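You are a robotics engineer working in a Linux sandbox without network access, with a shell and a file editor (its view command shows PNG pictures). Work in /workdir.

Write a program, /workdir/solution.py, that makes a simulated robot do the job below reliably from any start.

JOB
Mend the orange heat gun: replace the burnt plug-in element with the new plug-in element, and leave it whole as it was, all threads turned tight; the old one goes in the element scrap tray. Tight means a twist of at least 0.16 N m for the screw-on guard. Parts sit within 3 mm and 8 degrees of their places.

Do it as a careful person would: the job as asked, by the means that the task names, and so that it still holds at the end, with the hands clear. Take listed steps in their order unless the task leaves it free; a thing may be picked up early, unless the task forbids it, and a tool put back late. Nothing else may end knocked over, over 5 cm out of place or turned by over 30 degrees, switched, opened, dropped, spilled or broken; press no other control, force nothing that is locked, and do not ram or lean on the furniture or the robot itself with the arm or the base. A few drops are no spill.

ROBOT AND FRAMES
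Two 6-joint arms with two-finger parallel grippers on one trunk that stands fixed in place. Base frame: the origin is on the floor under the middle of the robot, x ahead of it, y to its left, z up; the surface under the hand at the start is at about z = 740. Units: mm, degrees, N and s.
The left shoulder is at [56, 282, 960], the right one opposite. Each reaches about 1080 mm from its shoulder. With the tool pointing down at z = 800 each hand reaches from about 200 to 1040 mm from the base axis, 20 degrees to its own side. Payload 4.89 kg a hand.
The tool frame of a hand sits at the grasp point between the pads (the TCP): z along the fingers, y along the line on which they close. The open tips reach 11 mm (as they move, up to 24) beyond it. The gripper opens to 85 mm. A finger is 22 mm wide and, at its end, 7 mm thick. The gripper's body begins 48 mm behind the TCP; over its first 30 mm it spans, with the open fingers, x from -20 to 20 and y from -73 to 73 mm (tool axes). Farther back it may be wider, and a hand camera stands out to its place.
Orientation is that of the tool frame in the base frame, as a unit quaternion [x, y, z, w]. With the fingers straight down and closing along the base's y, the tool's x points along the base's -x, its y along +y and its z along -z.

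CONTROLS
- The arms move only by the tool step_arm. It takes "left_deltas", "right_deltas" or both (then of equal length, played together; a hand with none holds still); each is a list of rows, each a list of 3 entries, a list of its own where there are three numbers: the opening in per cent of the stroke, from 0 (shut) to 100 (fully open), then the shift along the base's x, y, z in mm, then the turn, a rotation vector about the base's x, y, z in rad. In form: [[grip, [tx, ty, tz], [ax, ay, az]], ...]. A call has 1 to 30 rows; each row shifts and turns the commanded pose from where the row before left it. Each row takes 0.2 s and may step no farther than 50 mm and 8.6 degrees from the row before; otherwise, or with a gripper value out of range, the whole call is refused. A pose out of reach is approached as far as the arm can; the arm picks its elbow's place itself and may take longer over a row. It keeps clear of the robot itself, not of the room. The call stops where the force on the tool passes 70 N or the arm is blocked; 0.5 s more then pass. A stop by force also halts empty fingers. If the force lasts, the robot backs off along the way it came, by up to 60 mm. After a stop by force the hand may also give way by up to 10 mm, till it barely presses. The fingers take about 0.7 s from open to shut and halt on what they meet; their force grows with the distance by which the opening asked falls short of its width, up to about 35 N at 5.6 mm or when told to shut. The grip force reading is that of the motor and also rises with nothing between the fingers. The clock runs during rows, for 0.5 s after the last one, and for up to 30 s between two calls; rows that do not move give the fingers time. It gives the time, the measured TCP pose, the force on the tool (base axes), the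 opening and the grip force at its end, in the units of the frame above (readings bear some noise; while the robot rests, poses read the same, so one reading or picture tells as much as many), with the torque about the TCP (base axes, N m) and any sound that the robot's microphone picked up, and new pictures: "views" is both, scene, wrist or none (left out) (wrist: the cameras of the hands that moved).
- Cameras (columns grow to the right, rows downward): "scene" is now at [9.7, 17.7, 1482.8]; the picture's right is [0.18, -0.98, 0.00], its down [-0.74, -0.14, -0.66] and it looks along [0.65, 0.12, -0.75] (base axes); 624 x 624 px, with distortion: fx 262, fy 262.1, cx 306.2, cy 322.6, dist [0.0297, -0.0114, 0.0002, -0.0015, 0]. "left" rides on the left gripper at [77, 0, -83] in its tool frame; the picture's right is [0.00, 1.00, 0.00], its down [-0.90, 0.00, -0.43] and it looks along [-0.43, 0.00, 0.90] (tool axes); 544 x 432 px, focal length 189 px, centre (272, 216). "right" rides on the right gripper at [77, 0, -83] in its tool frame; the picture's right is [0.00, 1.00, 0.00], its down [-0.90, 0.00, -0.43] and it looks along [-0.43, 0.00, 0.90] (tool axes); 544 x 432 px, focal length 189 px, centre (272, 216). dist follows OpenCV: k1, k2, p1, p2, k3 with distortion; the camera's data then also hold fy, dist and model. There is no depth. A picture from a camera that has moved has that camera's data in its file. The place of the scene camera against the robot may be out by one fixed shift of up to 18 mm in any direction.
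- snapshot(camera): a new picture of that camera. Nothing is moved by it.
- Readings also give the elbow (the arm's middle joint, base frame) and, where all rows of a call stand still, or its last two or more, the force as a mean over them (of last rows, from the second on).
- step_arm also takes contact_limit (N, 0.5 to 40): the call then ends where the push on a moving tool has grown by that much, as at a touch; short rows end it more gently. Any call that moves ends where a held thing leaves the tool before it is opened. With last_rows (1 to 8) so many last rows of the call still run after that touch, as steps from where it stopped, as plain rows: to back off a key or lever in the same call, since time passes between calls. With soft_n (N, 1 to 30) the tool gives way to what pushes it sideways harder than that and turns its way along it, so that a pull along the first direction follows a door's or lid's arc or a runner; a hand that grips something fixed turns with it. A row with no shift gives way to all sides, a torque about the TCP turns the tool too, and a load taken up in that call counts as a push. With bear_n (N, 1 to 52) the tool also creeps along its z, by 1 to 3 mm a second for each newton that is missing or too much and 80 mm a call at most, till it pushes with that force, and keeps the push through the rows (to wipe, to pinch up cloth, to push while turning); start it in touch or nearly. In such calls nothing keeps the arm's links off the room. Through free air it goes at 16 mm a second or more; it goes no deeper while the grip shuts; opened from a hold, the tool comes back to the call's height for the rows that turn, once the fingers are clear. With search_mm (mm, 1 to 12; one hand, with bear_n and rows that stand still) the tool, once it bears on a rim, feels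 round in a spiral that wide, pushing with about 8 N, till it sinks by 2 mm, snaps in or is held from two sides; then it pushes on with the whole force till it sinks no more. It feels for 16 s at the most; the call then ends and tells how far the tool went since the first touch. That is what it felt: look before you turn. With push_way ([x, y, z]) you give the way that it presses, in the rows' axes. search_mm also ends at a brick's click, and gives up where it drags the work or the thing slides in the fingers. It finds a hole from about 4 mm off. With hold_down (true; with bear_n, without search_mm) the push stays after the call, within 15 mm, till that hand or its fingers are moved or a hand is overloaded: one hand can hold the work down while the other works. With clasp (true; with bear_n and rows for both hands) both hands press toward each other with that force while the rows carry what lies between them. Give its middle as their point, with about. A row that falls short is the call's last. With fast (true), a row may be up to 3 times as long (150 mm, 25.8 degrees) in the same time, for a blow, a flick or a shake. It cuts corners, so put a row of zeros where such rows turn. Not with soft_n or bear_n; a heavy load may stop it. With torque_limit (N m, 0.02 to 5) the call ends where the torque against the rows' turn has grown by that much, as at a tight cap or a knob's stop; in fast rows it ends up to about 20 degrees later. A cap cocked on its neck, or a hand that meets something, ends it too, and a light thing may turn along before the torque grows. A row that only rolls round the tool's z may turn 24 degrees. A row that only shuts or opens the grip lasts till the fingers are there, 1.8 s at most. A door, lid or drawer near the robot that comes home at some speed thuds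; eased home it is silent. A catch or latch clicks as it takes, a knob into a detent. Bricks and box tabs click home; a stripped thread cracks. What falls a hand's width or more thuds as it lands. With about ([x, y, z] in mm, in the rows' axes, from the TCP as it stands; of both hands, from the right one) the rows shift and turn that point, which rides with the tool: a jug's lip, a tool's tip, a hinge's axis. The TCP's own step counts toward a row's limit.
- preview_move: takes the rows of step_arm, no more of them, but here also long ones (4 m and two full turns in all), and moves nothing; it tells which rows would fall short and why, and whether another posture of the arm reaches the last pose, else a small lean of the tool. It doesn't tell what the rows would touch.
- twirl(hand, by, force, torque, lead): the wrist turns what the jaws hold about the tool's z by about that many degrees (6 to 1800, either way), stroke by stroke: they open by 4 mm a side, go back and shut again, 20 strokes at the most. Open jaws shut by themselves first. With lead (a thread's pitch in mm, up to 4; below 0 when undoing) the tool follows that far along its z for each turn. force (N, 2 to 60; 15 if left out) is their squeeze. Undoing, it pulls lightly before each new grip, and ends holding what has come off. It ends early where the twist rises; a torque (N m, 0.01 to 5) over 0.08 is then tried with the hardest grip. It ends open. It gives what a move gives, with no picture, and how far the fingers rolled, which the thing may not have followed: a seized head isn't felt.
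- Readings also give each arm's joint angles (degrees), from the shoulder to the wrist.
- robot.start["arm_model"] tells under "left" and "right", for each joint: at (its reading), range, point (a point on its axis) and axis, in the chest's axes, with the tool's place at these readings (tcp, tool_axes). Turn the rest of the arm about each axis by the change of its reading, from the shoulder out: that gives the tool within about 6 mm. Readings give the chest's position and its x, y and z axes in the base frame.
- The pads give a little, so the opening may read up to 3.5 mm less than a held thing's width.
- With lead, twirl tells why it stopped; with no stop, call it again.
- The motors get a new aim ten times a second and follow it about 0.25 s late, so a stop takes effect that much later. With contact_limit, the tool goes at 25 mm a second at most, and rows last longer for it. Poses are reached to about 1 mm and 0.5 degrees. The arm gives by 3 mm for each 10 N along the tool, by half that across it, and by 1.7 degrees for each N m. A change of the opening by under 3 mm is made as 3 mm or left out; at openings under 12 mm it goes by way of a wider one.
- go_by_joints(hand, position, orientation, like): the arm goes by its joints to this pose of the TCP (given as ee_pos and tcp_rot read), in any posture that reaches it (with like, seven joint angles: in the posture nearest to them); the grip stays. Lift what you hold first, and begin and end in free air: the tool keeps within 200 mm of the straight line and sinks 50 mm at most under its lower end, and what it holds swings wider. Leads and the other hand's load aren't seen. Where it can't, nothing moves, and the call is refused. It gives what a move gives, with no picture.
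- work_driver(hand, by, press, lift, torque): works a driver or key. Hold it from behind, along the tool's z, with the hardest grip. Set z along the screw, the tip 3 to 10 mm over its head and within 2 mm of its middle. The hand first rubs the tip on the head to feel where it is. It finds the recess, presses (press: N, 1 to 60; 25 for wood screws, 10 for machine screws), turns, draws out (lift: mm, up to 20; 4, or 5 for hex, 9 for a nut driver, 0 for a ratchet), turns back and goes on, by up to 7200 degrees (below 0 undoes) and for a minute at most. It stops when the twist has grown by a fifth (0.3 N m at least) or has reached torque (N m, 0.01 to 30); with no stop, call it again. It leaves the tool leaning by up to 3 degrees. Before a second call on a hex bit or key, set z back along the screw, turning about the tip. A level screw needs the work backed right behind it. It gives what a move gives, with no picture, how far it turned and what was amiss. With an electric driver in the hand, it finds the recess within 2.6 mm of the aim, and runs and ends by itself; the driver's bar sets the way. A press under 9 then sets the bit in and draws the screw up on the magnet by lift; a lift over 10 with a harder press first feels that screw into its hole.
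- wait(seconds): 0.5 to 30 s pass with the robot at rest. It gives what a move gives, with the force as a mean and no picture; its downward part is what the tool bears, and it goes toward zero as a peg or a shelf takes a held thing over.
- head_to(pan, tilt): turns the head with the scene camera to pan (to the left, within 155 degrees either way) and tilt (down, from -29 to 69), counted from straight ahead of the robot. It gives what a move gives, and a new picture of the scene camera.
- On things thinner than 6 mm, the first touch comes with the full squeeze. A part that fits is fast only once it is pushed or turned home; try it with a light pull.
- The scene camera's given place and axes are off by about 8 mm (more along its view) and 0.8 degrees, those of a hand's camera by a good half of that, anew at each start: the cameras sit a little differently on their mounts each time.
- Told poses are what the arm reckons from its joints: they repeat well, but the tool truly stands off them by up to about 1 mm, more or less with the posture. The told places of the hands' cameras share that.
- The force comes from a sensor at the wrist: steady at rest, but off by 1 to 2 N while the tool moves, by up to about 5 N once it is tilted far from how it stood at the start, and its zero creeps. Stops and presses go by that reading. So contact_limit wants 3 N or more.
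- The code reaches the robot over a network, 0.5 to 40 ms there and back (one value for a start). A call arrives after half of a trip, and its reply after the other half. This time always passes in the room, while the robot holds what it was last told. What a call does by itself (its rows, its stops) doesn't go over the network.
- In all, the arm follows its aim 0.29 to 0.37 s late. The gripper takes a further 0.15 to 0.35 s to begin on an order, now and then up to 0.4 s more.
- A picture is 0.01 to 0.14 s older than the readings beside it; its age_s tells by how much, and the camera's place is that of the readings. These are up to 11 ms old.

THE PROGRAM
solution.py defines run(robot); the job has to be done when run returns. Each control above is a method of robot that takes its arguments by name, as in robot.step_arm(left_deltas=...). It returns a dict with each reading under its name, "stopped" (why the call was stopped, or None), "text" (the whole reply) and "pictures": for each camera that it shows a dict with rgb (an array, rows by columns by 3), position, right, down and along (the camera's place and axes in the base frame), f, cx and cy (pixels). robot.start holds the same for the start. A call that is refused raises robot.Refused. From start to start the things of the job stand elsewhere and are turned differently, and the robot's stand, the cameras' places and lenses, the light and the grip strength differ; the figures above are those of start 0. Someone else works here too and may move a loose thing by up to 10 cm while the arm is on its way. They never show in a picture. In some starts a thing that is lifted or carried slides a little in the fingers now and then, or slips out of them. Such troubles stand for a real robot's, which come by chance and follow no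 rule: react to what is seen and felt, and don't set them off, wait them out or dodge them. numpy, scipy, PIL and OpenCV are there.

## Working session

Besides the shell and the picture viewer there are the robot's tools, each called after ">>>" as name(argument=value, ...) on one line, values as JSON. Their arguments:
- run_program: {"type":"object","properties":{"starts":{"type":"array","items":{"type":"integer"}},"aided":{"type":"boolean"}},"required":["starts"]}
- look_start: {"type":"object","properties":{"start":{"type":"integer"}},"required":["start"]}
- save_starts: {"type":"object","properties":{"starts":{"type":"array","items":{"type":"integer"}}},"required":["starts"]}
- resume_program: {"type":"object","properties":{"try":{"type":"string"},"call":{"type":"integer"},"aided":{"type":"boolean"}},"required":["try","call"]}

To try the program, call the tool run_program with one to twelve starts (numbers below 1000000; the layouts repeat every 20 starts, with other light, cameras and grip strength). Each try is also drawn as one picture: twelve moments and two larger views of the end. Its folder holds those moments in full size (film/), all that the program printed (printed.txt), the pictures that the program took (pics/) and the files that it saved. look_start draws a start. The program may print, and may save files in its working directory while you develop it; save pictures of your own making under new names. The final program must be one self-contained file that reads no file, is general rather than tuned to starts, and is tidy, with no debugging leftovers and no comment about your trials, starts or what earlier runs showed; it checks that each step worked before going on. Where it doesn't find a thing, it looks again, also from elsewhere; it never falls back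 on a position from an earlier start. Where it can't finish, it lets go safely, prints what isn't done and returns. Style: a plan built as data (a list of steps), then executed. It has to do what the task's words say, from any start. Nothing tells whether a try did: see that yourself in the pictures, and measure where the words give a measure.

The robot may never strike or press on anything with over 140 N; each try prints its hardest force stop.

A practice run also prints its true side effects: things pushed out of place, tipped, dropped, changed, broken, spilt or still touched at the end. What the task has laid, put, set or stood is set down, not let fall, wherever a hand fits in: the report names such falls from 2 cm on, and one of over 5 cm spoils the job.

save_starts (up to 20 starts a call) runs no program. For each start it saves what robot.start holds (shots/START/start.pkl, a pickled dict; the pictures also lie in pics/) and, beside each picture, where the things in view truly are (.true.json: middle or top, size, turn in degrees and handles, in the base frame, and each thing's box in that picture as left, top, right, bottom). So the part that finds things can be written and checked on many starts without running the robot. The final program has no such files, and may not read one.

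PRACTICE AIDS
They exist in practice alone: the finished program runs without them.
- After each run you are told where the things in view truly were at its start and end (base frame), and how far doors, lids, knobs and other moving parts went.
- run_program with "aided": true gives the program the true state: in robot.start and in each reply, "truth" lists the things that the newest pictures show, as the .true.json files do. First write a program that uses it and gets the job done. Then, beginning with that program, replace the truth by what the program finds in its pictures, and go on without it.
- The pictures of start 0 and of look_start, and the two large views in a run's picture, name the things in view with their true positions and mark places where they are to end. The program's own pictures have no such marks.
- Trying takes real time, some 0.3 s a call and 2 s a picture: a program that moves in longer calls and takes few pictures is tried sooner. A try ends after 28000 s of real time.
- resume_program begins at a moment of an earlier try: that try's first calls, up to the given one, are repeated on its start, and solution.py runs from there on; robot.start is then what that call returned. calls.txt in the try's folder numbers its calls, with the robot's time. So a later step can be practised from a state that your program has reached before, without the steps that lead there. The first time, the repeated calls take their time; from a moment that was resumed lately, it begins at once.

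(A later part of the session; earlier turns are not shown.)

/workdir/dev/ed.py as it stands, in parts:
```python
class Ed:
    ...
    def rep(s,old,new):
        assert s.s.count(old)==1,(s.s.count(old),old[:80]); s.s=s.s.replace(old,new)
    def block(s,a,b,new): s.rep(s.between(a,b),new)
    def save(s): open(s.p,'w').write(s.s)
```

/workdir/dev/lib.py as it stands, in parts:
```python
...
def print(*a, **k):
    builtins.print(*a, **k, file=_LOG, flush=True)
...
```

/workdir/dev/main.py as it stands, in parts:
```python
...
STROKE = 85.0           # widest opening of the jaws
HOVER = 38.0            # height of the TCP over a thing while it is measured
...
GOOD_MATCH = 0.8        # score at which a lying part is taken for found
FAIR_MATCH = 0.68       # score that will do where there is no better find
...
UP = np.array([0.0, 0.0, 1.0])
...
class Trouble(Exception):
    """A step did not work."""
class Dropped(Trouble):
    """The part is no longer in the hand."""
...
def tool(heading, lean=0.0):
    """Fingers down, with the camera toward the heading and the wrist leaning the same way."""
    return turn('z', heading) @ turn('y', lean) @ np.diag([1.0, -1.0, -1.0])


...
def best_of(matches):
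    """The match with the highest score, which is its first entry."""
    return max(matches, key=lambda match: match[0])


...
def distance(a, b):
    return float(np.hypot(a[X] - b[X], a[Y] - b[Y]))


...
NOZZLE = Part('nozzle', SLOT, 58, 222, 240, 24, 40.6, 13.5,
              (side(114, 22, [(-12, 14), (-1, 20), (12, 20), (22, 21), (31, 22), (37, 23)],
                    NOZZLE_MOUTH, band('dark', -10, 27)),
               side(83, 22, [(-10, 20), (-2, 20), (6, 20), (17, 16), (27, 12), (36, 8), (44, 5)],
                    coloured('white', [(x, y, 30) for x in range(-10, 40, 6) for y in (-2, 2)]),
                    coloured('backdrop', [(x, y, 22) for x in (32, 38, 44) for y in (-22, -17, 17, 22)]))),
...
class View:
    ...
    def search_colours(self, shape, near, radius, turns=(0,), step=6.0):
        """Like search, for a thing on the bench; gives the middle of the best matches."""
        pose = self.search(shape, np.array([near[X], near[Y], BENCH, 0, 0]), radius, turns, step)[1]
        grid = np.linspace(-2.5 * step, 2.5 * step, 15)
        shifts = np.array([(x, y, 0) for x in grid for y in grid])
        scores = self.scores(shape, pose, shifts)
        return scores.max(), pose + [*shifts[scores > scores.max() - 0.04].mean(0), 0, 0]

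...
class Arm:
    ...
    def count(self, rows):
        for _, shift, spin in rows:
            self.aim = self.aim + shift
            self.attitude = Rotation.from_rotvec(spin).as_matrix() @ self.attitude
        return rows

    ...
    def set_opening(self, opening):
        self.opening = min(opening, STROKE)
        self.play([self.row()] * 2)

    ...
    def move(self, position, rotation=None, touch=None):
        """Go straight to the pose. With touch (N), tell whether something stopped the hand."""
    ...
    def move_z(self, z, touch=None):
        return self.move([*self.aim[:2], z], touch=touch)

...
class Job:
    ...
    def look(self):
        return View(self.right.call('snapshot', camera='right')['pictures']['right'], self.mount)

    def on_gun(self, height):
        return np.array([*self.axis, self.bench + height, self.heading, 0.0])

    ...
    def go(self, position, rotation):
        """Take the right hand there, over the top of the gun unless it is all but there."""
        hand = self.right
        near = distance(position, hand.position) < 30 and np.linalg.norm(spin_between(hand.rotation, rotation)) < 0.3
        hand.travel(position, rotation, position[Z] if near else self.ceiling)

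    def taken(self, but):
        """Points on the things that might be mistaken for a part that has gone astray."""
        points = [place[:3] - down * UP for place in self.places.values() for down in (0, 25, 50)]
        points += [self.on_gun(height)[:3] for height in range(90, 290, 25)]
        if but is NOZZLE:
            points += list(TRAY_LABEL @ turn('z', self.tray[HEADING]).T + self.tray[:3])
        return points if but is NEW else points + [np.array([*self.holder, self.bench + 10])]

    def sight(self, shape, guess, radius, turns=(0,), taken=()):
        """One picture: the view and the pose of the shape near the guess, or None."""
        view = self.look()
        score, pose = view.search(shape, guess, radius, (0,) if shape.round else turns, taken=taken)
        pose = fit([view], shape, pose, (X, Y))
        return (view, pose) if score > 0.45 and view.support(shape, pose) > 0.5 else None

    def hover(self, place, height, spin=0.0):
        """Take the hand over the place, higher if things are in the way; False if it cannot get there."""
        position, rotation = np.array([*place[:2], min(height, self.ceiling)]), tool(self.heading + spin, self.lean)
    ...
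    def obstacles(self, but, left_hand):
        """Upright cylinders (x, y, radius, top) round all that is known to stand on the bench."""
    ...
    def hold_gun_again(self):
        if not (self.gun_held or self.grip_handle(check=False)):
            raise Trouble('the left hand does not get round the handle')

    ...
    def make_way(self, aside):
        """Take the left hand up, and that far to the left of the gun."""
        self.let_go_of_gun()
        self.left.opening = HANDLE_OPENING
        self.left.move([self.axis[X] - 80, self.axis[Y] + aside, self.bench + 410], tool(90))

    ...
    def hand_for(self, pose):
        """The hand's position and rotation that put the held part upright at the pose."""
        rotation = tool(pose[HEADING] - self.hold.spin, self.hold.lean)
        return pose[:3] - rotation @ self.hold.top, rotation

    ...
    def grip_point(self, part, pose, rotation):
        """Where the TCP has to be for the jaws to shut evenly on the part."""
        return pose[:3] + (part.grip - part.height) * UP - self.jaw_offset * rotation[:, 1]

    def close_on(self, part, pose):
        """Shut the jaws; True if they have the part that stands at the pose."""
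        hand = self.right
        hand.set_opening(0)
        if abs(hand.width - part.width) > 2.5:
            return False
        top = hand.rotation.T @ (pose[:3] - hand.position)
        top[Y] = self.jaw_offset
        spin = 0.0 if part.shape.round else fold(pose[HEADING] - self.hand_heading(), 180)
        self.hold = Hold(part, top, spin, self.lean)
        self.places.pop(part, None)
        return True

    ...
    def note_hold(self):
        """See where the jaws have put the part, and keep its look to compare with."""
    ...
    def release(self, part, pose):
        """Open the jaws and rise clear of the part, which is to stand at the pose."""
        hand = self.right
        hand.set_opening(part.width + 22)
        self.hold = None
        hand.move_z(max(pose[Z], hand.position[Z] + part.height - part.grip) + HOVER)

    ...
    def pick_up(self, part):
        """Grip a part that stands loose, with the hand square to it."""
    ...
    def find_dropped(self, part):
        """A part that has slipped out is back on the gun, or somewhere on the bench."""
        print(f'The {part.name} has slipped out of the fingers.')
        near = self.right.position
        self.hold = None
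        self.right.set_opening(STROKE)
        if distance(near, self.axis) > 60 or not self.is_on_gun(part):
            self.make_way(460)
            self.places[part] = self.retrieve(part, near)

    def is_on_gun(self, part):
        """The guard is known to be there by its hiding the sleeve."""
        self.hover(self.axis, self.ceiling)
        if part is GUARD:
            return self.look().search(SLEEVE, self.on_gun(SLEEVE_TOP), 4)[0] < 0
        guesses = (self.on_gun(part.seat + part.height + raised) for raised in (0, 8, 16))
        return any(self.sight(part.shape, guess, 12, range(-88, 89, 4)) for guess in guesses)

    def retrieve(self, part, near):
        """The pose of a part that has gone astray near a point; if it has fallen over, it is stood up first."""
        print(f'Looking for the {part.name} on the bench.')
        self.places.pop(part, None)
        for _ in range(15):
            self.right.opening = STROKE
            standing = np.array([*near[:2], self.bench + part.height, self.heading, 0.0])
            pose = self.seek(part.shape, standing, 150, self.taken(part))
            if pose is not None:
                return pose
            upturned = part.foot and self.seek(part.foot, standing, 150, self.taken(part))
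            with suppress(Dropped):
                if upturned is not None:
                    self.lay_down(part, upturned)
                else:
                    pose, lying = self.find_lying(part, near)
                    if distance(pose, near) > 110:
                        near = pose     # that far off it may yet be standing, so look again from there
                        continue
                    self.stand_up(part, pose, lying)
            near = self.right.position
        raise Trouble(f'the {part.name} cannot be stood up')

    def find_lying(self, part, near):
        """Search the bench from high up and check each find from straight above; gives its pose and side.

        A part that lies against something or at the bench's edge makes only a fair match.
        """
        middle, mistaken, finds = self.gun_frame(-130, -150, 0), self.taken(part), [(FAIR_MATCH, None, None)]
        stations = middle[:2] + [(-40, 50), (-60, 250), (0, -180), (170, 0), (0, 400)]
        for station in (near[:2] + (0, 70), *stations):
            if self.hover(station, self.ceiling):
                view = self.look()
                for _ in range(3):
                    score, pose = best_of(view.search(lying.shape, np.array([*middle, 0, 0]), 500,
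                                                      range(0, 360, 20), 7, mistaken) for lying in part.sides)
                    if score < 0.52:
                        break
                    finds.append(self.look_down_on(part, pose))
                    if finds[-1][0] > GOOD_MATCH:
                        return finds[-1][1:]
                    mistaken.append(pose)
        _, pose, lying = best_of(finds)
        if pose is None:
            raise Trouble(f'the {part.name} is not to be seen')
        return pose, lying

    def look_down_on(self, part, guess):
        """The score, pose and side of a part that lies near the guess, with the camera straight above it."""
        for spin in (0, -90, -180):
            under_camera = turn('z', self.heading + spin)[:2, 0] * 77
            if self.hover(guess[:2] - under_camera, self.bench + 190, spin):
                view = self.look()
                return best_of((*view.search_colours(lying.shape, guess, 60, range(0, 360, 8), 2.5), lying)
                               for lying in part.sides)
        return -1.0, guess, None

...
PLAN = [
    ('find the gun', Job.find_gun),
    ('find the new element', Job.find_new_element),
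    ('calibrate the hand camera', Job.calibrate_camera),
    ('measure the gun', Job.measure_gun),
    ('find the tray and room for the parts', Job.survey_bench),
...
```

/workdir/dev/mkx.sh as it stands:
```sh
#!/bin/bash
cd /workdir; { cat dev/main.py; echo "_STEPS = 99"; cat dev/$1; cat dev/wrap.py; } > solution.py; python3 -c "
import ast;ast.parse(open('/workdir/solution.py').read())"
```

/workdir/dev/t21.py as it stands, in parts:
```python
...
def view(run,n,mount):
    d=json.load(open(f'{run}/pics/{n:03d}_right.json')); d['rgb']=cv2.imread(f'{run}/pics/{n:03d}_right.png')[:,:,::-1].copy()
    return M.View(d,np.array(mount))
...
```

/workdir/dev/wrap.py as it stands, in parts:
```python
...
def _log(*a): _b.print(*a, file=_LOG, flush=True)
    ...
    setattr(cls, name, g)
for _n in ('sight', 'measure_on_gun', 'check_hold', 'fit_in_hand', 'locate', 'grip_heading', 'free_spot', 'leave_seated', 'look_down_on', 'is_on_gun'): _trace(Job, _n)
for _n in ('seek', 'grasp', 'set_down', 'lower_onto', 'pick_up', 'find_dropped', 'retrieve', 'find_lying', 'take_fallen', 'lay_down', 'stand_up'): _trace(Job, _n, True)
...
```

View /workdir/pics/cocked138.png

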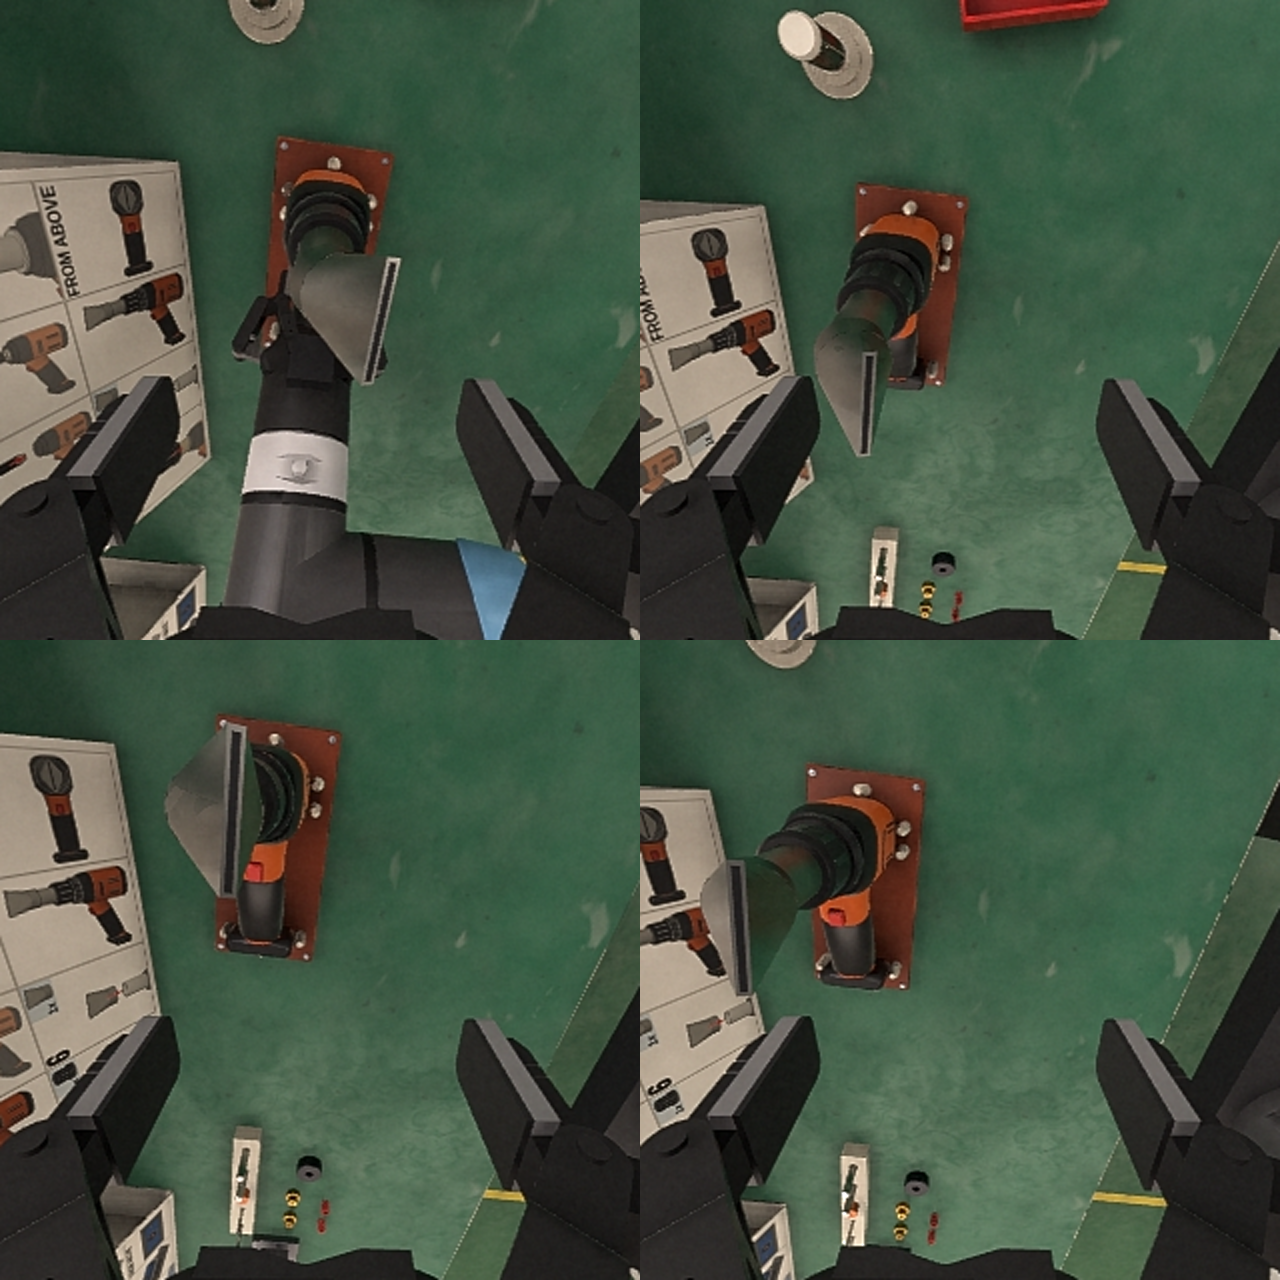

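```bash
cd /workdir; cp dev/main.py dev/main_v16.py; cat > dev/x_perch.py <<'E'

# throwaway: let the nozzle and the guard fall onto the tube, and try squaring them up
_STEPS = 8
_rng = np.random.default_rng(); _park = Job.park; _done = set()
def _state(job, part, what):
    job.go(np.array([*job.axis, job.bench + 335]), tool(job.heading, job.lean)); job.look()
    o = [o for k, o in _TR.items() if part.name in k][0]; t = [o for k, o in _TR.items() if 'tube' in k][0]
    c = np.array(o['centre']); d = c[:2] - t['centre'][:2]
    msg = f"TEST {part.name} {what}: off {d.tolist()} z {c[2]} yaw {o['yaw']} tilt {o['tilt']} view {_N[0]}"
    _log(msg); print(msg)
    seat = 740 + part.seat + part.height / 2
    return 'bench' if c[2] < 860 or np.hypot(*d) > 40 else 'seated' if np.hypot(*d) < 3.5 and c[2] < seat + 14 else 'perched'
def _squeeze(job, spin):
    hand = job.right
    job.go(np.array([*job.axis, job.bench + 325]), tool(job.heading + spin, job.lean))
    touched = hand.move_z(job.bench + 248, touch=5)
    hand.set_opening(0); w = hand.width
    hand.set_opening(STROKE); hand.move_z(job.bench + 325)
    return f'squeeze {spin} w={w} touched={touched}'
def _p(job, part):
    if part in _done: return _park(job, part)
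    _done.add(part); hand = job.right; seat = job.on_gun(part.seat + part.height)
    for trial in range(5):
        gap = _rng.uniform(15, 75 if part is NOZZLE else 40); off = _rng.normal(0, 1.2, 2)
        position, rotation = job.hand_for(seat + [*off, 0, 0, 0]); position[Z] = job.bench + 240 + gap + part.grip
        job.go(position, rotation); hand.set_opening(part.width + 5); job.hold = None; hand.set_opening(STROKE)
        state = _state(job, part, f'drop gap {gap:.0f} off {off.round(1)}')
        for spin in (0, -90, 0, -90):
            if state != 'perched': break
            state = _state(job, part, _squeeze(job, spin))
        if state == 'perched': raise Trouble('stays perched')
        if state == 'bench':
            job.make_way(460); job.places[part] = job.retrieve(part, hand.position); job.hold_gun_again(); job.pick_up(part)
        else:
            (job.pull_off if part is NOZZLE else job.unscrew)(part)
    _park(job, part)
Job.park = _p
PLAN[6] = (*PLAN[6][:4], _p); PLAN[7] = (*PLAN[7][:4], _p)
E
bash dev/mkx.sh x_perch.py
```

```text
(no output)
```

>>> run_program(starts=[1,5,7,11], aided=true)

```text
start 1: the program ran to its end; ended at 3307 s after 6190 calls; force stops 0; side effects: none; picture: runs/069_start1/film.png
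truly, at the start (base frame, mm): flanged outlet tube middle [600.0, 120.0, 931.0], turned -90.0 degrees; new plug-in element middle [680.0, -50.0, 788.0], turned -90.0 degrees; screw-on guard middle [600.0, 120.0, 899.0], turned -90.0 degrees; wide nozzle middle [600.0, 120.0, 991.0], turned -90.0 degrees; element scrap tray top [462.0, 47.0, 744.0], turned 106.0 degrees
truly, at the end (base frame, mm): flanged outlet tube middle [600.0, 118.0, 931.0], turned -91.0 degrees; new plug-in element middle [680.0, -50.0, 788.0], turned -93.0 degrees; screw-on guard middle [600.0, 119.0, 899.0], turned -90.0 degrees; wide nozzle middle [598.0, 131.0, 1001.0], turned -101.0 degrees; element scrap tray top [462.0, 47.0, 744.0], turned 106.0 degrees; guide pillar middle [605.0, 645.0, 777.0], turned -90.0 degrees; element scrap tray middle [462.0, 47.0, 757.0], turned 106.0 degrees; guide pillar middle [605.0, 695.0, 777.0], turned -90.0 degrees; locating ring middle [500.0, 695.0, 749.0], turned -90.0 degrees; stripped gun body middle [600.0, 184.0, 815.0], turned -90.0 degrees; sprue bush middle [605.0, 745.0, 762.0], turned -90.0 degrees; ejector pin middle [605.0, 795.0, 774.0], turned -90.0 degrees
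TEST nozzle drop gap 20 off [2.5 0. ]: off [4.0, 0.0] z 1004.0 yaw -95.0 tilt 9 view 85
TEST nozzle squeeze 0 w=39.9 touched=False: off [0.0, -2.0] z 1004.0 yaw -94.0 tilt 4 view 96
TEST nozzle drop gap 55 off [-0.1  0. ]: off [-1.0, -2.0] z 1004.0 yaw -97.0 tilt 4 view 127
TEST nozzle drop gap 69 off [ 0.  -0.5]: off [-2.0, 8.0] z 1003.0 yaw -102.0 tilt 17 view 166
TEST nozzle squeeze 0 w=40.8 touched=False: off [-1.0, 9.0] z 1003.0 yaw -102.0 tilt 17 view 177
The nozzle has slipped out of the fingers.
Looking for the nozzle on the bench.
Could not pull the nozzle off: the nozzle cannot be stood up.
Not done: pull the nozzle off; unscrew the guard.

start 5: the program ran to its end; ended at 813 s after 665 calls; force stops 0; side effects: rg body is still touched; picture: runs/069_start5/film.png
truly, at the start (base frame, mm): flanged outlet tube middle [600.0, 220.0, 931.0], turned -90.0 degrees; new plug-in element middle [680.0, 50.0, 788.0], turned -90.0 degrees; screw-on guard middle [600.0, 220.0, 899.0], turned -90.0 degrees; wide nozzle middle [600.0, 220.0, 991.0], turned -90.0 degrees; element scrap tray top [504.0, 18.0, 744.0], turned -84.0 degrees; element scrap tray middle [504.0, 18.0, 757.0], turned -84.0 degrees
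truly, at the end (base frame, mm): flanged outlet tube middle [601.0, 219.0, 931.0], turned -91.0 degrees; mica sleeve middle [601.0, 219.0, 903.0], turned -93.0 degrees; new plug-in element middle [680.0, 50.0, 788.0], turned -90.0 degrees; screw-on guard middle [355.0, -29.0, 767.0], turned -90.0 degrees; wide nozzle middle [350.0, 110.0, 769.0], turned -91.0 degrees; element scrap tray top [503.0, 18.0, 744.0], turned -84.0 degrees; stripped gun body middle [601.0, 284.0, 815.0], turned -90.0 degrees; element scrap tray middle [503.0, 18.0, 757.0], turned -84.0 degrees; hot end leaflet middle [792.0, 550.0, 873.0], turned -93.0 degrees
TEST nozzle drop gap 51 off [-0.8 -0. ]: off [-1.0, 0.0] z 1003.0 yaw -95.0 tilt 2 view 72
TEST nozzle drop gap 29 off [0.4 0.1]: off [2.0, -1.0] z 1003.0 yaw -95.0 tilt 4 view 104
TEST nozzle drop gap 40 off [-1.1 -0.4]: off [-1.0, 1.0] z 1004.0 yaw -93.0 tilt 5 view 146
TEST nozzle drop gap 32 off [0.6 2.2]: off [1.0, 3.0] z 1003.0 yaw -93.0 tilt 7 view 179
TEST nozzle drop gap 72 off [-2.1  0.3]: off [-320.0, -198.0] z 754.0 yaw -64.0 tilt 114 view 211
Looking for the nozzle on the bench.
TEST guard drop gap 36 off [0.7 1. ]: off [0.0, 0.0] z 906.0 yaw -96.0 tilt 0 view 553
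TEST guard drop gap 35 off [-0.4 -0.5]: off [0.0, 0.0] z 906.0 yaw -92.0 tilt 0 view 574
TEST guard drop gap 32 off [-0.1 -0.5]: off [1.0, -1.0] z 906.0 yaw -92.0 tilt 0 view 595
TEST guard drop gap 28 off [ 0.3 -1.1]: off [0.0, 0.0] z 906.0 yaw -93.0 tilt 0 view 618
TEST guard drop gap 18 off [0.3 1.6]: off [0.0, 0.0] z 906.0 yaw -90.0 tilt 0 view 641
The heat gun is mended.

start 7: the program ran to its end; ended at 205 s after 191 calls; force stops 0; side effects: none; picture: runs/069_start7/film.png
truly, at the start (base frame, mm): flanged outlet tube middle [600.0, 70.0, 931.0], turned -90.0 degrees; new plug-in element middle [680.0, -100.0, 788.0], turned -90.0 degrees; screw-on guard middle [600.0, 70.0, 899.0], turned -90.0 degrees; wide nozzle middle [600.0, 70.0, 991.0], turned -90.0 degrees; element scrap tray top [563.0, -222.0, 744.0], turned -67.0 degrees; stripped gun body middle [600.0, 135.0, 815.0], turned -90.0 degrees
truly, at the end (base frame, mm): flanged outlet tube middle [601.0, 68.0, 931.0], turned -90.0 degrees; new plug-in element middle [680.0, -100.0, 788.0], turned -90.0 degrees; screw-on guard middle [601.0, 69.0, 899.0], turned -90.0 degrees; wide nozzle middle [601.0, 78.0, 1002.0], turned -95.0 degrees; element scrap tray top [563.0, -222.0, 744.0], turned -67.0 degrees; stripped gun body middle [601.0, 134.0, 815.0], turned -90.0 degrees; hot end leaflet middle [881.0, 286.0, 873.0], turned -91.0 degrees; element scrap tray middle [563.0, -222.0, 757.0], turned -67.0 degrees; guide pillar middle [605.0, 595.0, 777.0], turned -90.0 degrees
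TEST nozzle drop gap 68 off [-0.1 -1.7]: off [-1.0, -2.0] z 1003.0 yaw -96.0 tilt 5 view 72
TEST nozzle drop gap 52 off [0.9 0.8]: off [0.0, 7.0] z 1004.0 yaw -96.0 tilt 14 view 102
TEST nozzle squeeze 0 w=40.5 touched=False: off [0.0, 7.0] z 1003.0 yaw -95.0 tilt 14 view 113
TEST nozzle squeeze -90 w=36.0 touched=True: off [0.0, 9.0] z 1002.0 yaw -96.0 tilt 18 view 128
TEST nozzle squeeze 0 w=40.5 touched=False: off [0.0, 10.0] z 1002.0 yaw -96.0 tilt 18 view 139
The nozzle has slipped out of the fingers.
Could not pull the nozzle off: the views of the nozzle do not agree.
Not done: pull the nozzle off; unscrew the guard.

start 11: the program ran to its end; ended at 181 s after 163 calls; force stops 0; side effects: none; picture: runs/069_start11/film.png
truly, at the start (base frame, mm): flanged outlet tube middle [600.0, 120.0, 931.0], turned -90.0 degrees; new plug-in element middle [680.0, -50.0, 788.0], turned -90.0 degrees; screw-on guard middle [600.0, 120.0, 899.0], turned -90.0 degrees; wide nozzle middle [600.0, 120.0, 991.0], turned -90.0 degrees; element scrap tray top [480.0, -143.0, 744.0], turned -96.0 degrees; stripped gun body middle [600.0, 185.0, 815.0], turned -90.0 degrees
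truly, at the end (base frame, mm): flanged outlet tube middle [600.0, 120.0, 931.0], turned -94.0 degrees; new plug-in element middle [680.0, -50.0, 788.0], turned -90.0 degrees; screw-on guard middle [600.0, 120.0, 899.0], turned -90.0 degrees; wide nozzle middle [592.0, 115.0, 1001.0], turned -93.0 degrees; element scrap tray top [480.0, -143.0, 744.0], turned -96.0 degrees; stripped gun body middle [600.0, 185.0, 815.0], turned -90.0 degrees; hot end leaflet middle [831.0, 323.0, 873.0], turned -84.0 degrees; element scrap tray middle [480.0, -143.0, 757.0], turned -96.0 degrees; guide pillar middle [605.0, 645.0, 777.0], turned -90.0 degrees
TEST nozzle drop gap 45 off [0.8 0.5]: off [1.0, 0.0] z 1003.0 yaw -95.0 tilt 3 view 72
TEST nozzle drop gap 35 off [-1.2 -0.1]: off [-8.0, -5.0] z 1003.0 yaw -88.0 tilt 20 view 104
TEST nozzle squeeze 0 w=43.3 touched=False: off [-6.0, -5.0] z 1002.0 yaw -89.0 tilt 15 view 115
TEST nozzle squeeze -90 w=53.8 touched=False: off [-8.0, -4.0] z 1001.0 yaw -91.0 tilt 18 view 130
TEST nozzle squeeze 0 w=43.7 touched=False: off [-8.0, -4.0] z 1001.0 yaw -91.0 tilt 17 view 141
TEST nozzle squeeze -90 w=54.2 touched=False: off [-7.0, -4.0] z 1001.0 yaw -93.0 tilt 18 view 156
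Could not pull the nozzle off: stays perched.
Not done: pull the nozzle off; unscrew the guard.
```

```bash
cd /workdir; grep -E "> stand_up|> lay_down|< take_fallen" runs/069_start1/log.txt | cut -c1-120 | head -20; grep "< look_down_on" runs/069_start1/log.txt | cut -c1-80 | head -20; grep -B4 -A3 "left the tool" runs/069_start1/log.txt | cut -c1-200 | head -12; cat dev/ed.py
```

```text
> stand_up nozzle [664.44 -39.74 740. 16. 0. ] side83
> stand_up nozzle [663.2 -42.04 740. 8. 0. ] side83
> stand_up nozzle [665.63 -39.91 740. 0. 0. ] side83
> stand_up nozzle [694.87 -55.08 740. 120. 0. ] side83
> stand_up nozzle [661.75 -54.28 740. 56. 0. ] side83
> stand_up nozzle [663.43 -58.96 740. 64. 0. ] side83
> stand_up nozzle [663.5 -42.38 740. 8. 0. ] side83
> stand_up nozzle [664.7 -41.08 740. 8. 0. ] side83
> stand_up nozzle [661.95 -53.96 740. 48. 0. ] side83
> stand_up nozzle [677.51 -67.1 740. 48. 0. ] side83
> stand_up nozzle [675.43 -68.26 740. 40. 0. ] side83
> stand_up nozzle [675.25 -67.45 740. 40. 0. ] side83
> stand_up nozzle [668.67 -38.26 740. 344. 0. ] side83
> stand_up nozzle [663. -48.54 740. 32. 0. ] side83
< look_down_on nozzle -> (0.57 [573.79 93.53 740. 224. 0. ] side114) T[nozzle [5
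< look_down_on nozzle -> (0.56 [622.71 92.41 740. 312. 0. ] side114) T[nozzle [5
< look_down_on nozzle -> (-1.00 [822.93 196.69 741.99 340. 0. ] None) T[nozzle [
< look_down_on nozzle -> (-1.00 [710.93 315.69 741.99 240. 0. ] None) T[nozzle [
< look_down_on nozzle -> (0.72 [667.21 -38.47 740. 352. 0. ] side83) T[nozzle [5
< look_down_on nozzle -> (0.63 [734.35 214.68 740. 192. 0. ] side83) T[nozzle [5
< look_down_on nozzle -> (-1.00 [696.93 231.69 741.99 240. 0. ] None) T[nozzle [
< look_down_on nozzle -> (-1.00 [857.93 112.69 741.99 220. 0. ] None) T[nozzle [
< look_down_on nozzle -> (0.31 [773.2 190.68 740. 152. 0. ] side83) T[nozzle [59
< look_down_on nozzle -> (0.49 [648.27 291.46 740. 192. 0. ] side114) T[nozzle [
< look_down_on nozzle -> (0.45 [551.68 288.81 740. 16. 0. ] side114) T[nozzle [5
< look_down_on nozzle -> (0.43 [168.91 32.38 740. 248. 0. ] side114) T[nozzle [5
< look_down_on nozzle -> (-1.00 [857.93 182.69 741.99 80. 0. ] None) T[nozzle [5
< look_down_on nozzle -> (0.01 [359.68 243.24 740. 176. 0. ] side114) T[nozzle [
< look_down_on nozzle -> (0.00 [367.32 245.21 740. 192. 0. ] side114) T[nozzle [
< look_down_on nozzle -> (-1.00 [850.93 203.69 741.99 280. 0. ] None) T[nozzle [
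< look_down_on nozzle -> (-1.00 [815.93 189.69 741.99 340. 0. ] None) T[nozzle [
< look_down_on nozzle -> (0.60 [707.73 211.25 740. 104. 0. ] side83) T[nozzle [5
< look_down_on nozzle -> (-1.00 [703.93 301.69 741.99 240. 0. ] None) T[nozzle [
< look_down_on nozzle -> (0.65 [664.53 -41.32 740. 8. 0. ] side83) T[nozzle [598
  #179 [181] r step_ p=[596.0 115.3 1086.0] h=-82.8 z=[0.0 -0.2] j7=-62.4 f=[-0.1 0.4 -0.5] w=85.2 e=[-0.2 -0.1 0.0][-0.1 -0.0 -0.1] 
  #181 [184] r step_ p=[596.5 115.4 1086.3] h=-172.3 z=[-0.1 -0.2] j7=27.1 f=[-0.5 0.4 0.0] w=85.2 e=[0.2 0.0 0.3][-0.2 0.1 0.3] 
  #182 [185] r step_ p=[596.1 115.1 1067.1] h=-172.3 z=[-0.1 -0.2] j7=27.1 f=[-0.2 0.2 0.0] w=85.2 e=[-0.2 -0.3 0.1][-0.2 0.1 0.3] 
  #183 [187] r step_* p=[596.3 115.9 1031.8] h=-172.3 z=[-0.2 -0.1] j7=27.1 f=[-0.2 0.1 0.2] w=85.2 ## stopped in row 2 (right hand): TOUCH
  #184 [189] r step_ p=[596.5 118.8 1059.3] h=-172.2 z=[1.3 3.2] j7=26.5 f=[-1.9 -5.2 19.3] w=3.6 ## stopped in row 2 (right hand): the held thing left the tool; the commanded pose is now the measured
> find_dropped nozzle
  #185 [191] r step_ p=[596.3 120.3 1048.4] h=-172.1 z=[0.8 2.2] j7=26.8 f=[0.3 0.4 0.1] w=85.2 e=[-0.2 1.5 -10.9][-1.0 0.5 0.1] 
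  #190 [192] r step_ p=[596.3 120.3 1075.5] h=-172.1 z=[0.8 2.2] j7=26.8 f=[-0.2 0.6 0.3] w=85.2 e=[-0.2 1.5 -10.5][-1.0 0.5 0.1] 
class Ed:
    def __init__(s,p='/workdir/dev/main.py'): s.p=p; s.s=open(p).read()
    def between(s,a,b): i=s.s.index(a); return s.s[i:s.s.index(b,i)]
    def rep(s,old,new):
        assert s.s.count(old)==1,(s.s.count(old),old[:80]); s.s=s.s.replace(old,new)
    def block(s,a,b,new): s.rep(s.between(a,b),new)
    def save(s): open(s.p,'w').write(s.s)
```

```bash
cd /workdir; python3 - <<'E'
import sys; sys.path.insert(0,'dev')
from ed import Ed
e=Ed()
e.rep('''    def close_on(self, part, pose):
        """Shut the jaws; True if they have the part that stands at the pose."""
        hand = self.right
        hand.set_opening(0)
        if abs(hand.width - part.width) > 2.5:
''','''    def close_on(self, part, pose, slack=2.5):
        """Shut the jaws; True if they have the part that stands at the pose."""
        hand = self.right
        hand.set_opening(0)
        if abs(hand.width - part.width) > slack:
''')
e.block('''        if distance(near, self.axis) > 60 or not self.is_on_gun(part):''','''    def is_on_gun(self, part):''','''        may_perch = part is NOZZLE and near[Z] > self.bench + part.below + part.grip + 10
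        if distance(near, self.axis) > 120 or not (self.grip_perched if may_perch else self.is_on_gun)(part):
            self.make_way(460)
            self.places[part] = self.retrieve(part, near)

    def grip_perched(self, part):
        """Feel for a part that has fallen onto the tube and sits askew on it; True if it is then in the hand."""
        pose, rotation = self.on_gun(part.below + part.height - 2), tool(self.heading, self.lean)
        self.go(pose[:3] + HOVER * UP, rotation)
        if self.right.move(self.grip_point(part, pose, rotation), touch=5) or not self.close_on(part, pose, slack=7):
            self.release(part, pose)
            return False
        self.note_hold()
        return True

''')
e.rep('''        """A part that has slipped out is back on the gun, or somewhere on the bench."""''','''        """A part that has slipped out is back on the gun, perched on top of it, or somewhere on the bench."""''')
e.rep('''        for _ in range(15):
            self.right.opening = STROKE
''','''        for attempt in range(15):
            self.right.opening = STROKE
''')
e.rep('''self.find_lying(part, near)
''','''self.find_lying(part, near, FAIR_MATCH if attempt < 5 else GOOD_MATCH)
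''')
e.rep('''    def find_lying(self, part, near):''','''    def find_lying(self, part, near, least_score):''')
e.rep('''self.taken(part), [(FAIR_MATCH, None, None)]''','''self.taken(part), [(least_score, None, None)]''')
e.rep('''        """The score, pose and side of a part that lies near the guess, with the camera straight above it."""
''','''        """The score, pose and side of a part that lies near the guess, with the camera straight above it.

        A match in the place of a known thing does not count.
        """
''')
e.rep('''                view = self.look()
                return best_of((*view.search_colours(lying.shape, guess, 60, range(0, 360, 8), 2.5), lying)
                               for lying in part.sides)
        return -1.0, guess, None
''','''                view = self.look()
                score, pose, lying = best_of((*view.search_colours(way.shape, guess, 60, range(0, 360, 8), 2.5), way)
                                             for way in part.sides)
                vacant = all(distance(pose, thing) > thing[2] for thing in self.obstacles(part, left_hand=False))
                return score if vacant else -1.0, pose, lying
        return -1.0, guess, None
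''')
e.save()
E
sed -i "s/'look_down_on', 'is_on_gun')/'look_down_on', 'is_on_gun', 'grip_perched')/" dev/wrap.py
cat > dev/x_perch.py <<'E'

# throwaway: let the nozzle fall onto the tube several times, and recover it each time
_STEPS = 7
_rng = np.random.default_rng(); _park = Job.park; _n = [0]
def _state(job, part, what):
    job.look()
    o = [o for k, o in _TR.items() if part.name in k][0]; t = [o for k, o in _TR.items() if 'tube' in k][0]
    c = np.array(o['centre']); d = c[:2] - t['centre'][:2]
    msg = f"TEST {what}: off {d.tolist()} z {c[2]} yaw {o['yaw']} tilt {o['tilt']}"
    _log(msg); print(msg)
def _p(job, part):
    hand = job.right
    if _n[0]:
        _park(job, part); _state(job, part, '   parked')
        if _n[0] >= 6: return
        job.hold_gun_again(); job.pick_up(part)
    _n[0] += 1; seat = job.on_gun(part.seat + part.height)
    gap = _rng.uniform(15, 60); off = _rng.normal(0, 1.5, 2)
    position, rotation = job.hand_for(seat + [*off, 0, 0, 0]); position[Z] = job.bench + 240 + gap + part.grip
    job.go(position, rotation); hand.set_opening(part.width + 5); job.hold = None; hand.set_opening(STROKE); hand.move_z(job.ceiling)
    _state(job, part, f'drop {gap:.0f}')
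    raise Dropped('test')
PLAN[6] = (*PLAN[6][:4], _p)
E
bash dev/mkx.sh x_perch.py
```

```text
(no output)
```

>>> run_program(starts=[1,7,11,16], aided=true)

```text
start 1: the program crashed; ended at 99 s after 87 calls; force stops 0; side effects: rg body is still touched; picture: runs/070_start1/film.png
truly, at the start (base frame, mm): flanged outlet tube middle [600.0, 120.0, 931.0], turned -90.0 degrees; new plug-in element middle [680.0, -50.0, 788.0], turned -90.0 degrees; screw-on guard middle [600.0, 120.0, 899.0], turned -90.0 degrees; wide nozzle middle [600.0, 120.0, 991.0], turned -90.0 degrees; element scrap tray top [462.0, 47.0, 744.0], turned 106.0 degrees
truly, at the end (base frame, mm): flanged outlet tube middle [598.0, 119.0, 931.0], turned -90.0 degrees; new plug-in element middle [680.0, -50.0, 788.0], turned -90.0 degrees; screw-on guard middle [599.0, 119.0, 899.0], turned -90.0 degrees; wide nozzle middle [441.0, -130.0, 769.0], turned -91.0 degrees; element scrap tray top [462.0, 47.0, 744.0], turned 106.0 degrees; stripped gun body middle [599.0, 184.0, 815.0], turned -90.0 degrees; element scrap tray middle [462.0, 47.0, 757.0], turned 106.0 degrees; hot end leaflet middle [807.0, 401.0, 873.0], turned -96.0 degrees
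TEST    parked: off [-157.0, -249.0] z 769.0 yaw -91.0 tilt 0
Traceback (most recent call last):
  File "solution.py", line 1536, in run
    try: _run(_Spy(robot))
         ~~~~^^^^^^^^^^^^^
  File "solution.py", line 1428, in run
    action(job, *arguments)
    ~~~~~~^^^^^^^^^^^^^^^^^
  File "solution.py", line 1531, in g
    _log('=====', words); return f(job, *a)
                                 ~^^^^^^^^^
  File "solution.py", line 1202, in remove
    put_away(self, part)
    ~~~~~~~~^^^^^^^^^^^^
  File "solution.py", line 1450, in _p
    if _n[0] >= 6: return
       ^^^^^^^^^^
TypeError: '>=' not supported between instances of 'str' and 'int'

start 7: the program crashed; ended at 92 s after 76 calls; force stops 0; side effects: rg body is still touched; picture: runs/070_start7/film.png
truly, at the start (base frame, mm): flanged outlet tube middle [600.0, 70.0, 931.0], turned -90.0 degrees; new plug-in element middle [680.0, -100.0, 788.0], turned -90.0 degrees; screw-on guard middle [600.0, 70.0, 899.0], turned -90.0 degrees; wide nozzle middle [600.0, 70.0, 991.0], turned -90.0 degrees; element scrap tray top [563.0, -222.0, 744.0], turned -67.0 degrees; stripped gun body middle [600.0, 135.0, 815.0], turned -90.0 degrees
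truly, at the end (base frame, mm): flanged outlet tube middle [602.0, 70.0, 931.0], turned -90.0 degrees; new plug-in element middle [680.0, -100.0, 788.0], turned -90.0 degrees; screw-on guard middle [601.0, 70.0, 899.0], turned -90.0 degrees; wide nozzle middle [424.0, -85.0, 769.0], turned -91.0 degrees; element scrap tray top [563.0, -222.0, 744.0], turned -67.0 degrees; stripped gun body middle [601.0, 135.0, 815.0], turned -90.0 degrees; element scrap tray middle [563.0, -222.0, 757.0], turned -67.0 degrees; hot end leaflet middle [881.0, 286.0, 873.0], turned -91.0 degrees
TEST    parked: off [-178.0, -155.0] z 769.0 yaw -91.0 tilt 0
Traceback (most recent call last):
  File "solution.py", line 1536, in run
    try: _run(_Spy(robot))
         ~~~~^^^^^^^^^^^^^
  File "solution.py", line 1428, in run
    action(job, *arguments)
    ~~~~~~^^^^^^^^^^^^^^^^^
  File "solution.py", line 1531, in g
    _log('=====', words); return f(job, *a)
                                 ~^^^^^^^^^
  File "solution.py", line 1202, in remove
    put_away(self, part)
    ~~~~~~~~^^^^^^^^^^^^
  File "solution.py", line 1450, in _p
    if _n[0] >= 6: return
       ^^^^^^^^^^
TypeError: '>=' not supported between instances of 'str' and 'int'

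start 11: the program crashed; ended at 89 s after 74 calls; force stops 0; side effects: rg body is still touched; picture: runs/070_start11/film.png
truly, at the start (base frame, mm): flanged outlet tube middle [600.0, 120.0, 931.0], turned -90.0 degrees; new plug-in element middle [680.0, -50.0, 788.0], turned -90.0 degrees; screw-on guard middle [600.0, 120.0, 899.0], turned -90.0 degrees; wide nozzle middle [600.0, 120.0, 991.0], turned -90.0 degrees; element scrap tray top [480.0, -143.0, 744.0], turned -96.0 degrees; stripped gun body middle [600.0, 185.0, 815.0], turned -90.0 degrees
truly, at the end (base frame, mm): flanged outlet tube middle [600.0, 120.0, 931.0], turned -90.0 degrees; new plug-in element middle [680.0, -50.0, 788.0], turned -90.0 degrees; screw-on guard middle [600.0, 120.0, 899.0], turned -90.0 degrees; wide nozzle middle [386.0, 25.0, 769.0], turned -90.0 degrees; element scrap tray top [480.0, -143.0, 744.0], turned -96.0 degrees; stripped gun body middle [600.0, 185.0, 815.0], turned -90.0 degrees; element scrap tray middle [480.0, -143.0, 757.0], turned -96.0 degrees; hot end leaflet middle [831.0, 323.0, 873.0], turned -84.0 degrees
TEST    parked: off [-214.0, -95.0] z 769.0 yaw -90.0 tilt 0
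Traceback (most recent call last):
  File "solution.py", line 1536, in run
    try: _run(_Spy(robot))
         ~~~~^^^^^^^^^^^^^
  File "solution.py", line 1428, in run
    action(job, *arguments)
    ~~~~~~^^^^^^^^^^^^^^^^^
  File "solution.py", line 1531, in g
    _log('=====', words); return f(job, *a)
                                 ~^^^^^^^^^
  File "solution.py", line 1202, in remove
    put_away(self, part)
    ~~~~~~~~^^^^^^^^^^^^
  File "solution.py", line 1450, in _p
    if _n[0] >= 6: return
       ^^^^^^^^^^
TypeError: '>=' not supported between instances of 'str' and 'int'

start 16: the program crashed; ended at 94 s after 79 calls; force stops 0; side effects: rg body is still touched; picture: runs/070_start16/film.png
truly, at the start (base frame, mm): flanged outlet tube middle [700.0, 170.0, 931.0], turned -90.0 degrees; new plug-in element middle [780.0, 0.0, 788.0], turned -90.0 degrees; screw-on guard middle [700.0, 170.0, 899.0], turned -90.0 degrees; wide nozzle middle [700.0, 170.0, 991.0], turned -90.0 degrees; element scrap tray top [614.0, -12.0, 744.0], turned 90.0 degrees
truly, at the end (base frame, mm): flanged outlet tube middle [699.0, 169.0, 931.0], turned -90.0 degrees; new plug-in element middle [780.0, 0.0, 788.0], turned -90.0 degrees; screw-on guard middle [700.0, 170.0, 899.0], turned -90.0 degrees; wide nozzle middle [470.0, 114.0, 769.0], turned -91.0 degrees; element scrap tray top [614.0, -12.0, 744.0], turned 90.0 degrees; stripped gun body middle [700.0, 235.0, 815.0], turned -90.0 degrees; element scrap tray middle [614.0, -12.0, 757.0], turned 90.0 degrees; hot end leaflet middle [939.0, 375.0, 873.0], turned -95.0 degrees
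TEST    parked: off [-229.0, -55.0] z 769.0 yaw -91.0 tilt 0
Traceback (most recent call last):
  File "solution.py", line 1536, in run
    try: _run(_Spy(robot))
         ~~~~^^^^^^^^^^^^^
  File "solution.py", line 1428, in run
    action(job, *arguments)
    ~~~~~~^^^^^^^^^^^^^^^^^
  File "solution.py", line 1531, in g
    _log('=====', words); return f(job, *a)
                                 ~^^^^^^^^^
  File "solution.py", line 1202, in remove
    put_away(self, part)
    ~~~~~~~~^^^^^^^^^^^^
  File "solution.py", line 1450, in _p
    if _n[0] >= 6: return
       ^^^^^^^^^^
TypeError: '>=' not supported between instances of 'str' and 'int'
```

```bash
cd /workdir; sed -i 's/\b_n\b/_drops/g' dev/x_perch.py; bash dev/mkx.sh x_perch.py
```

```text
(no output)
```

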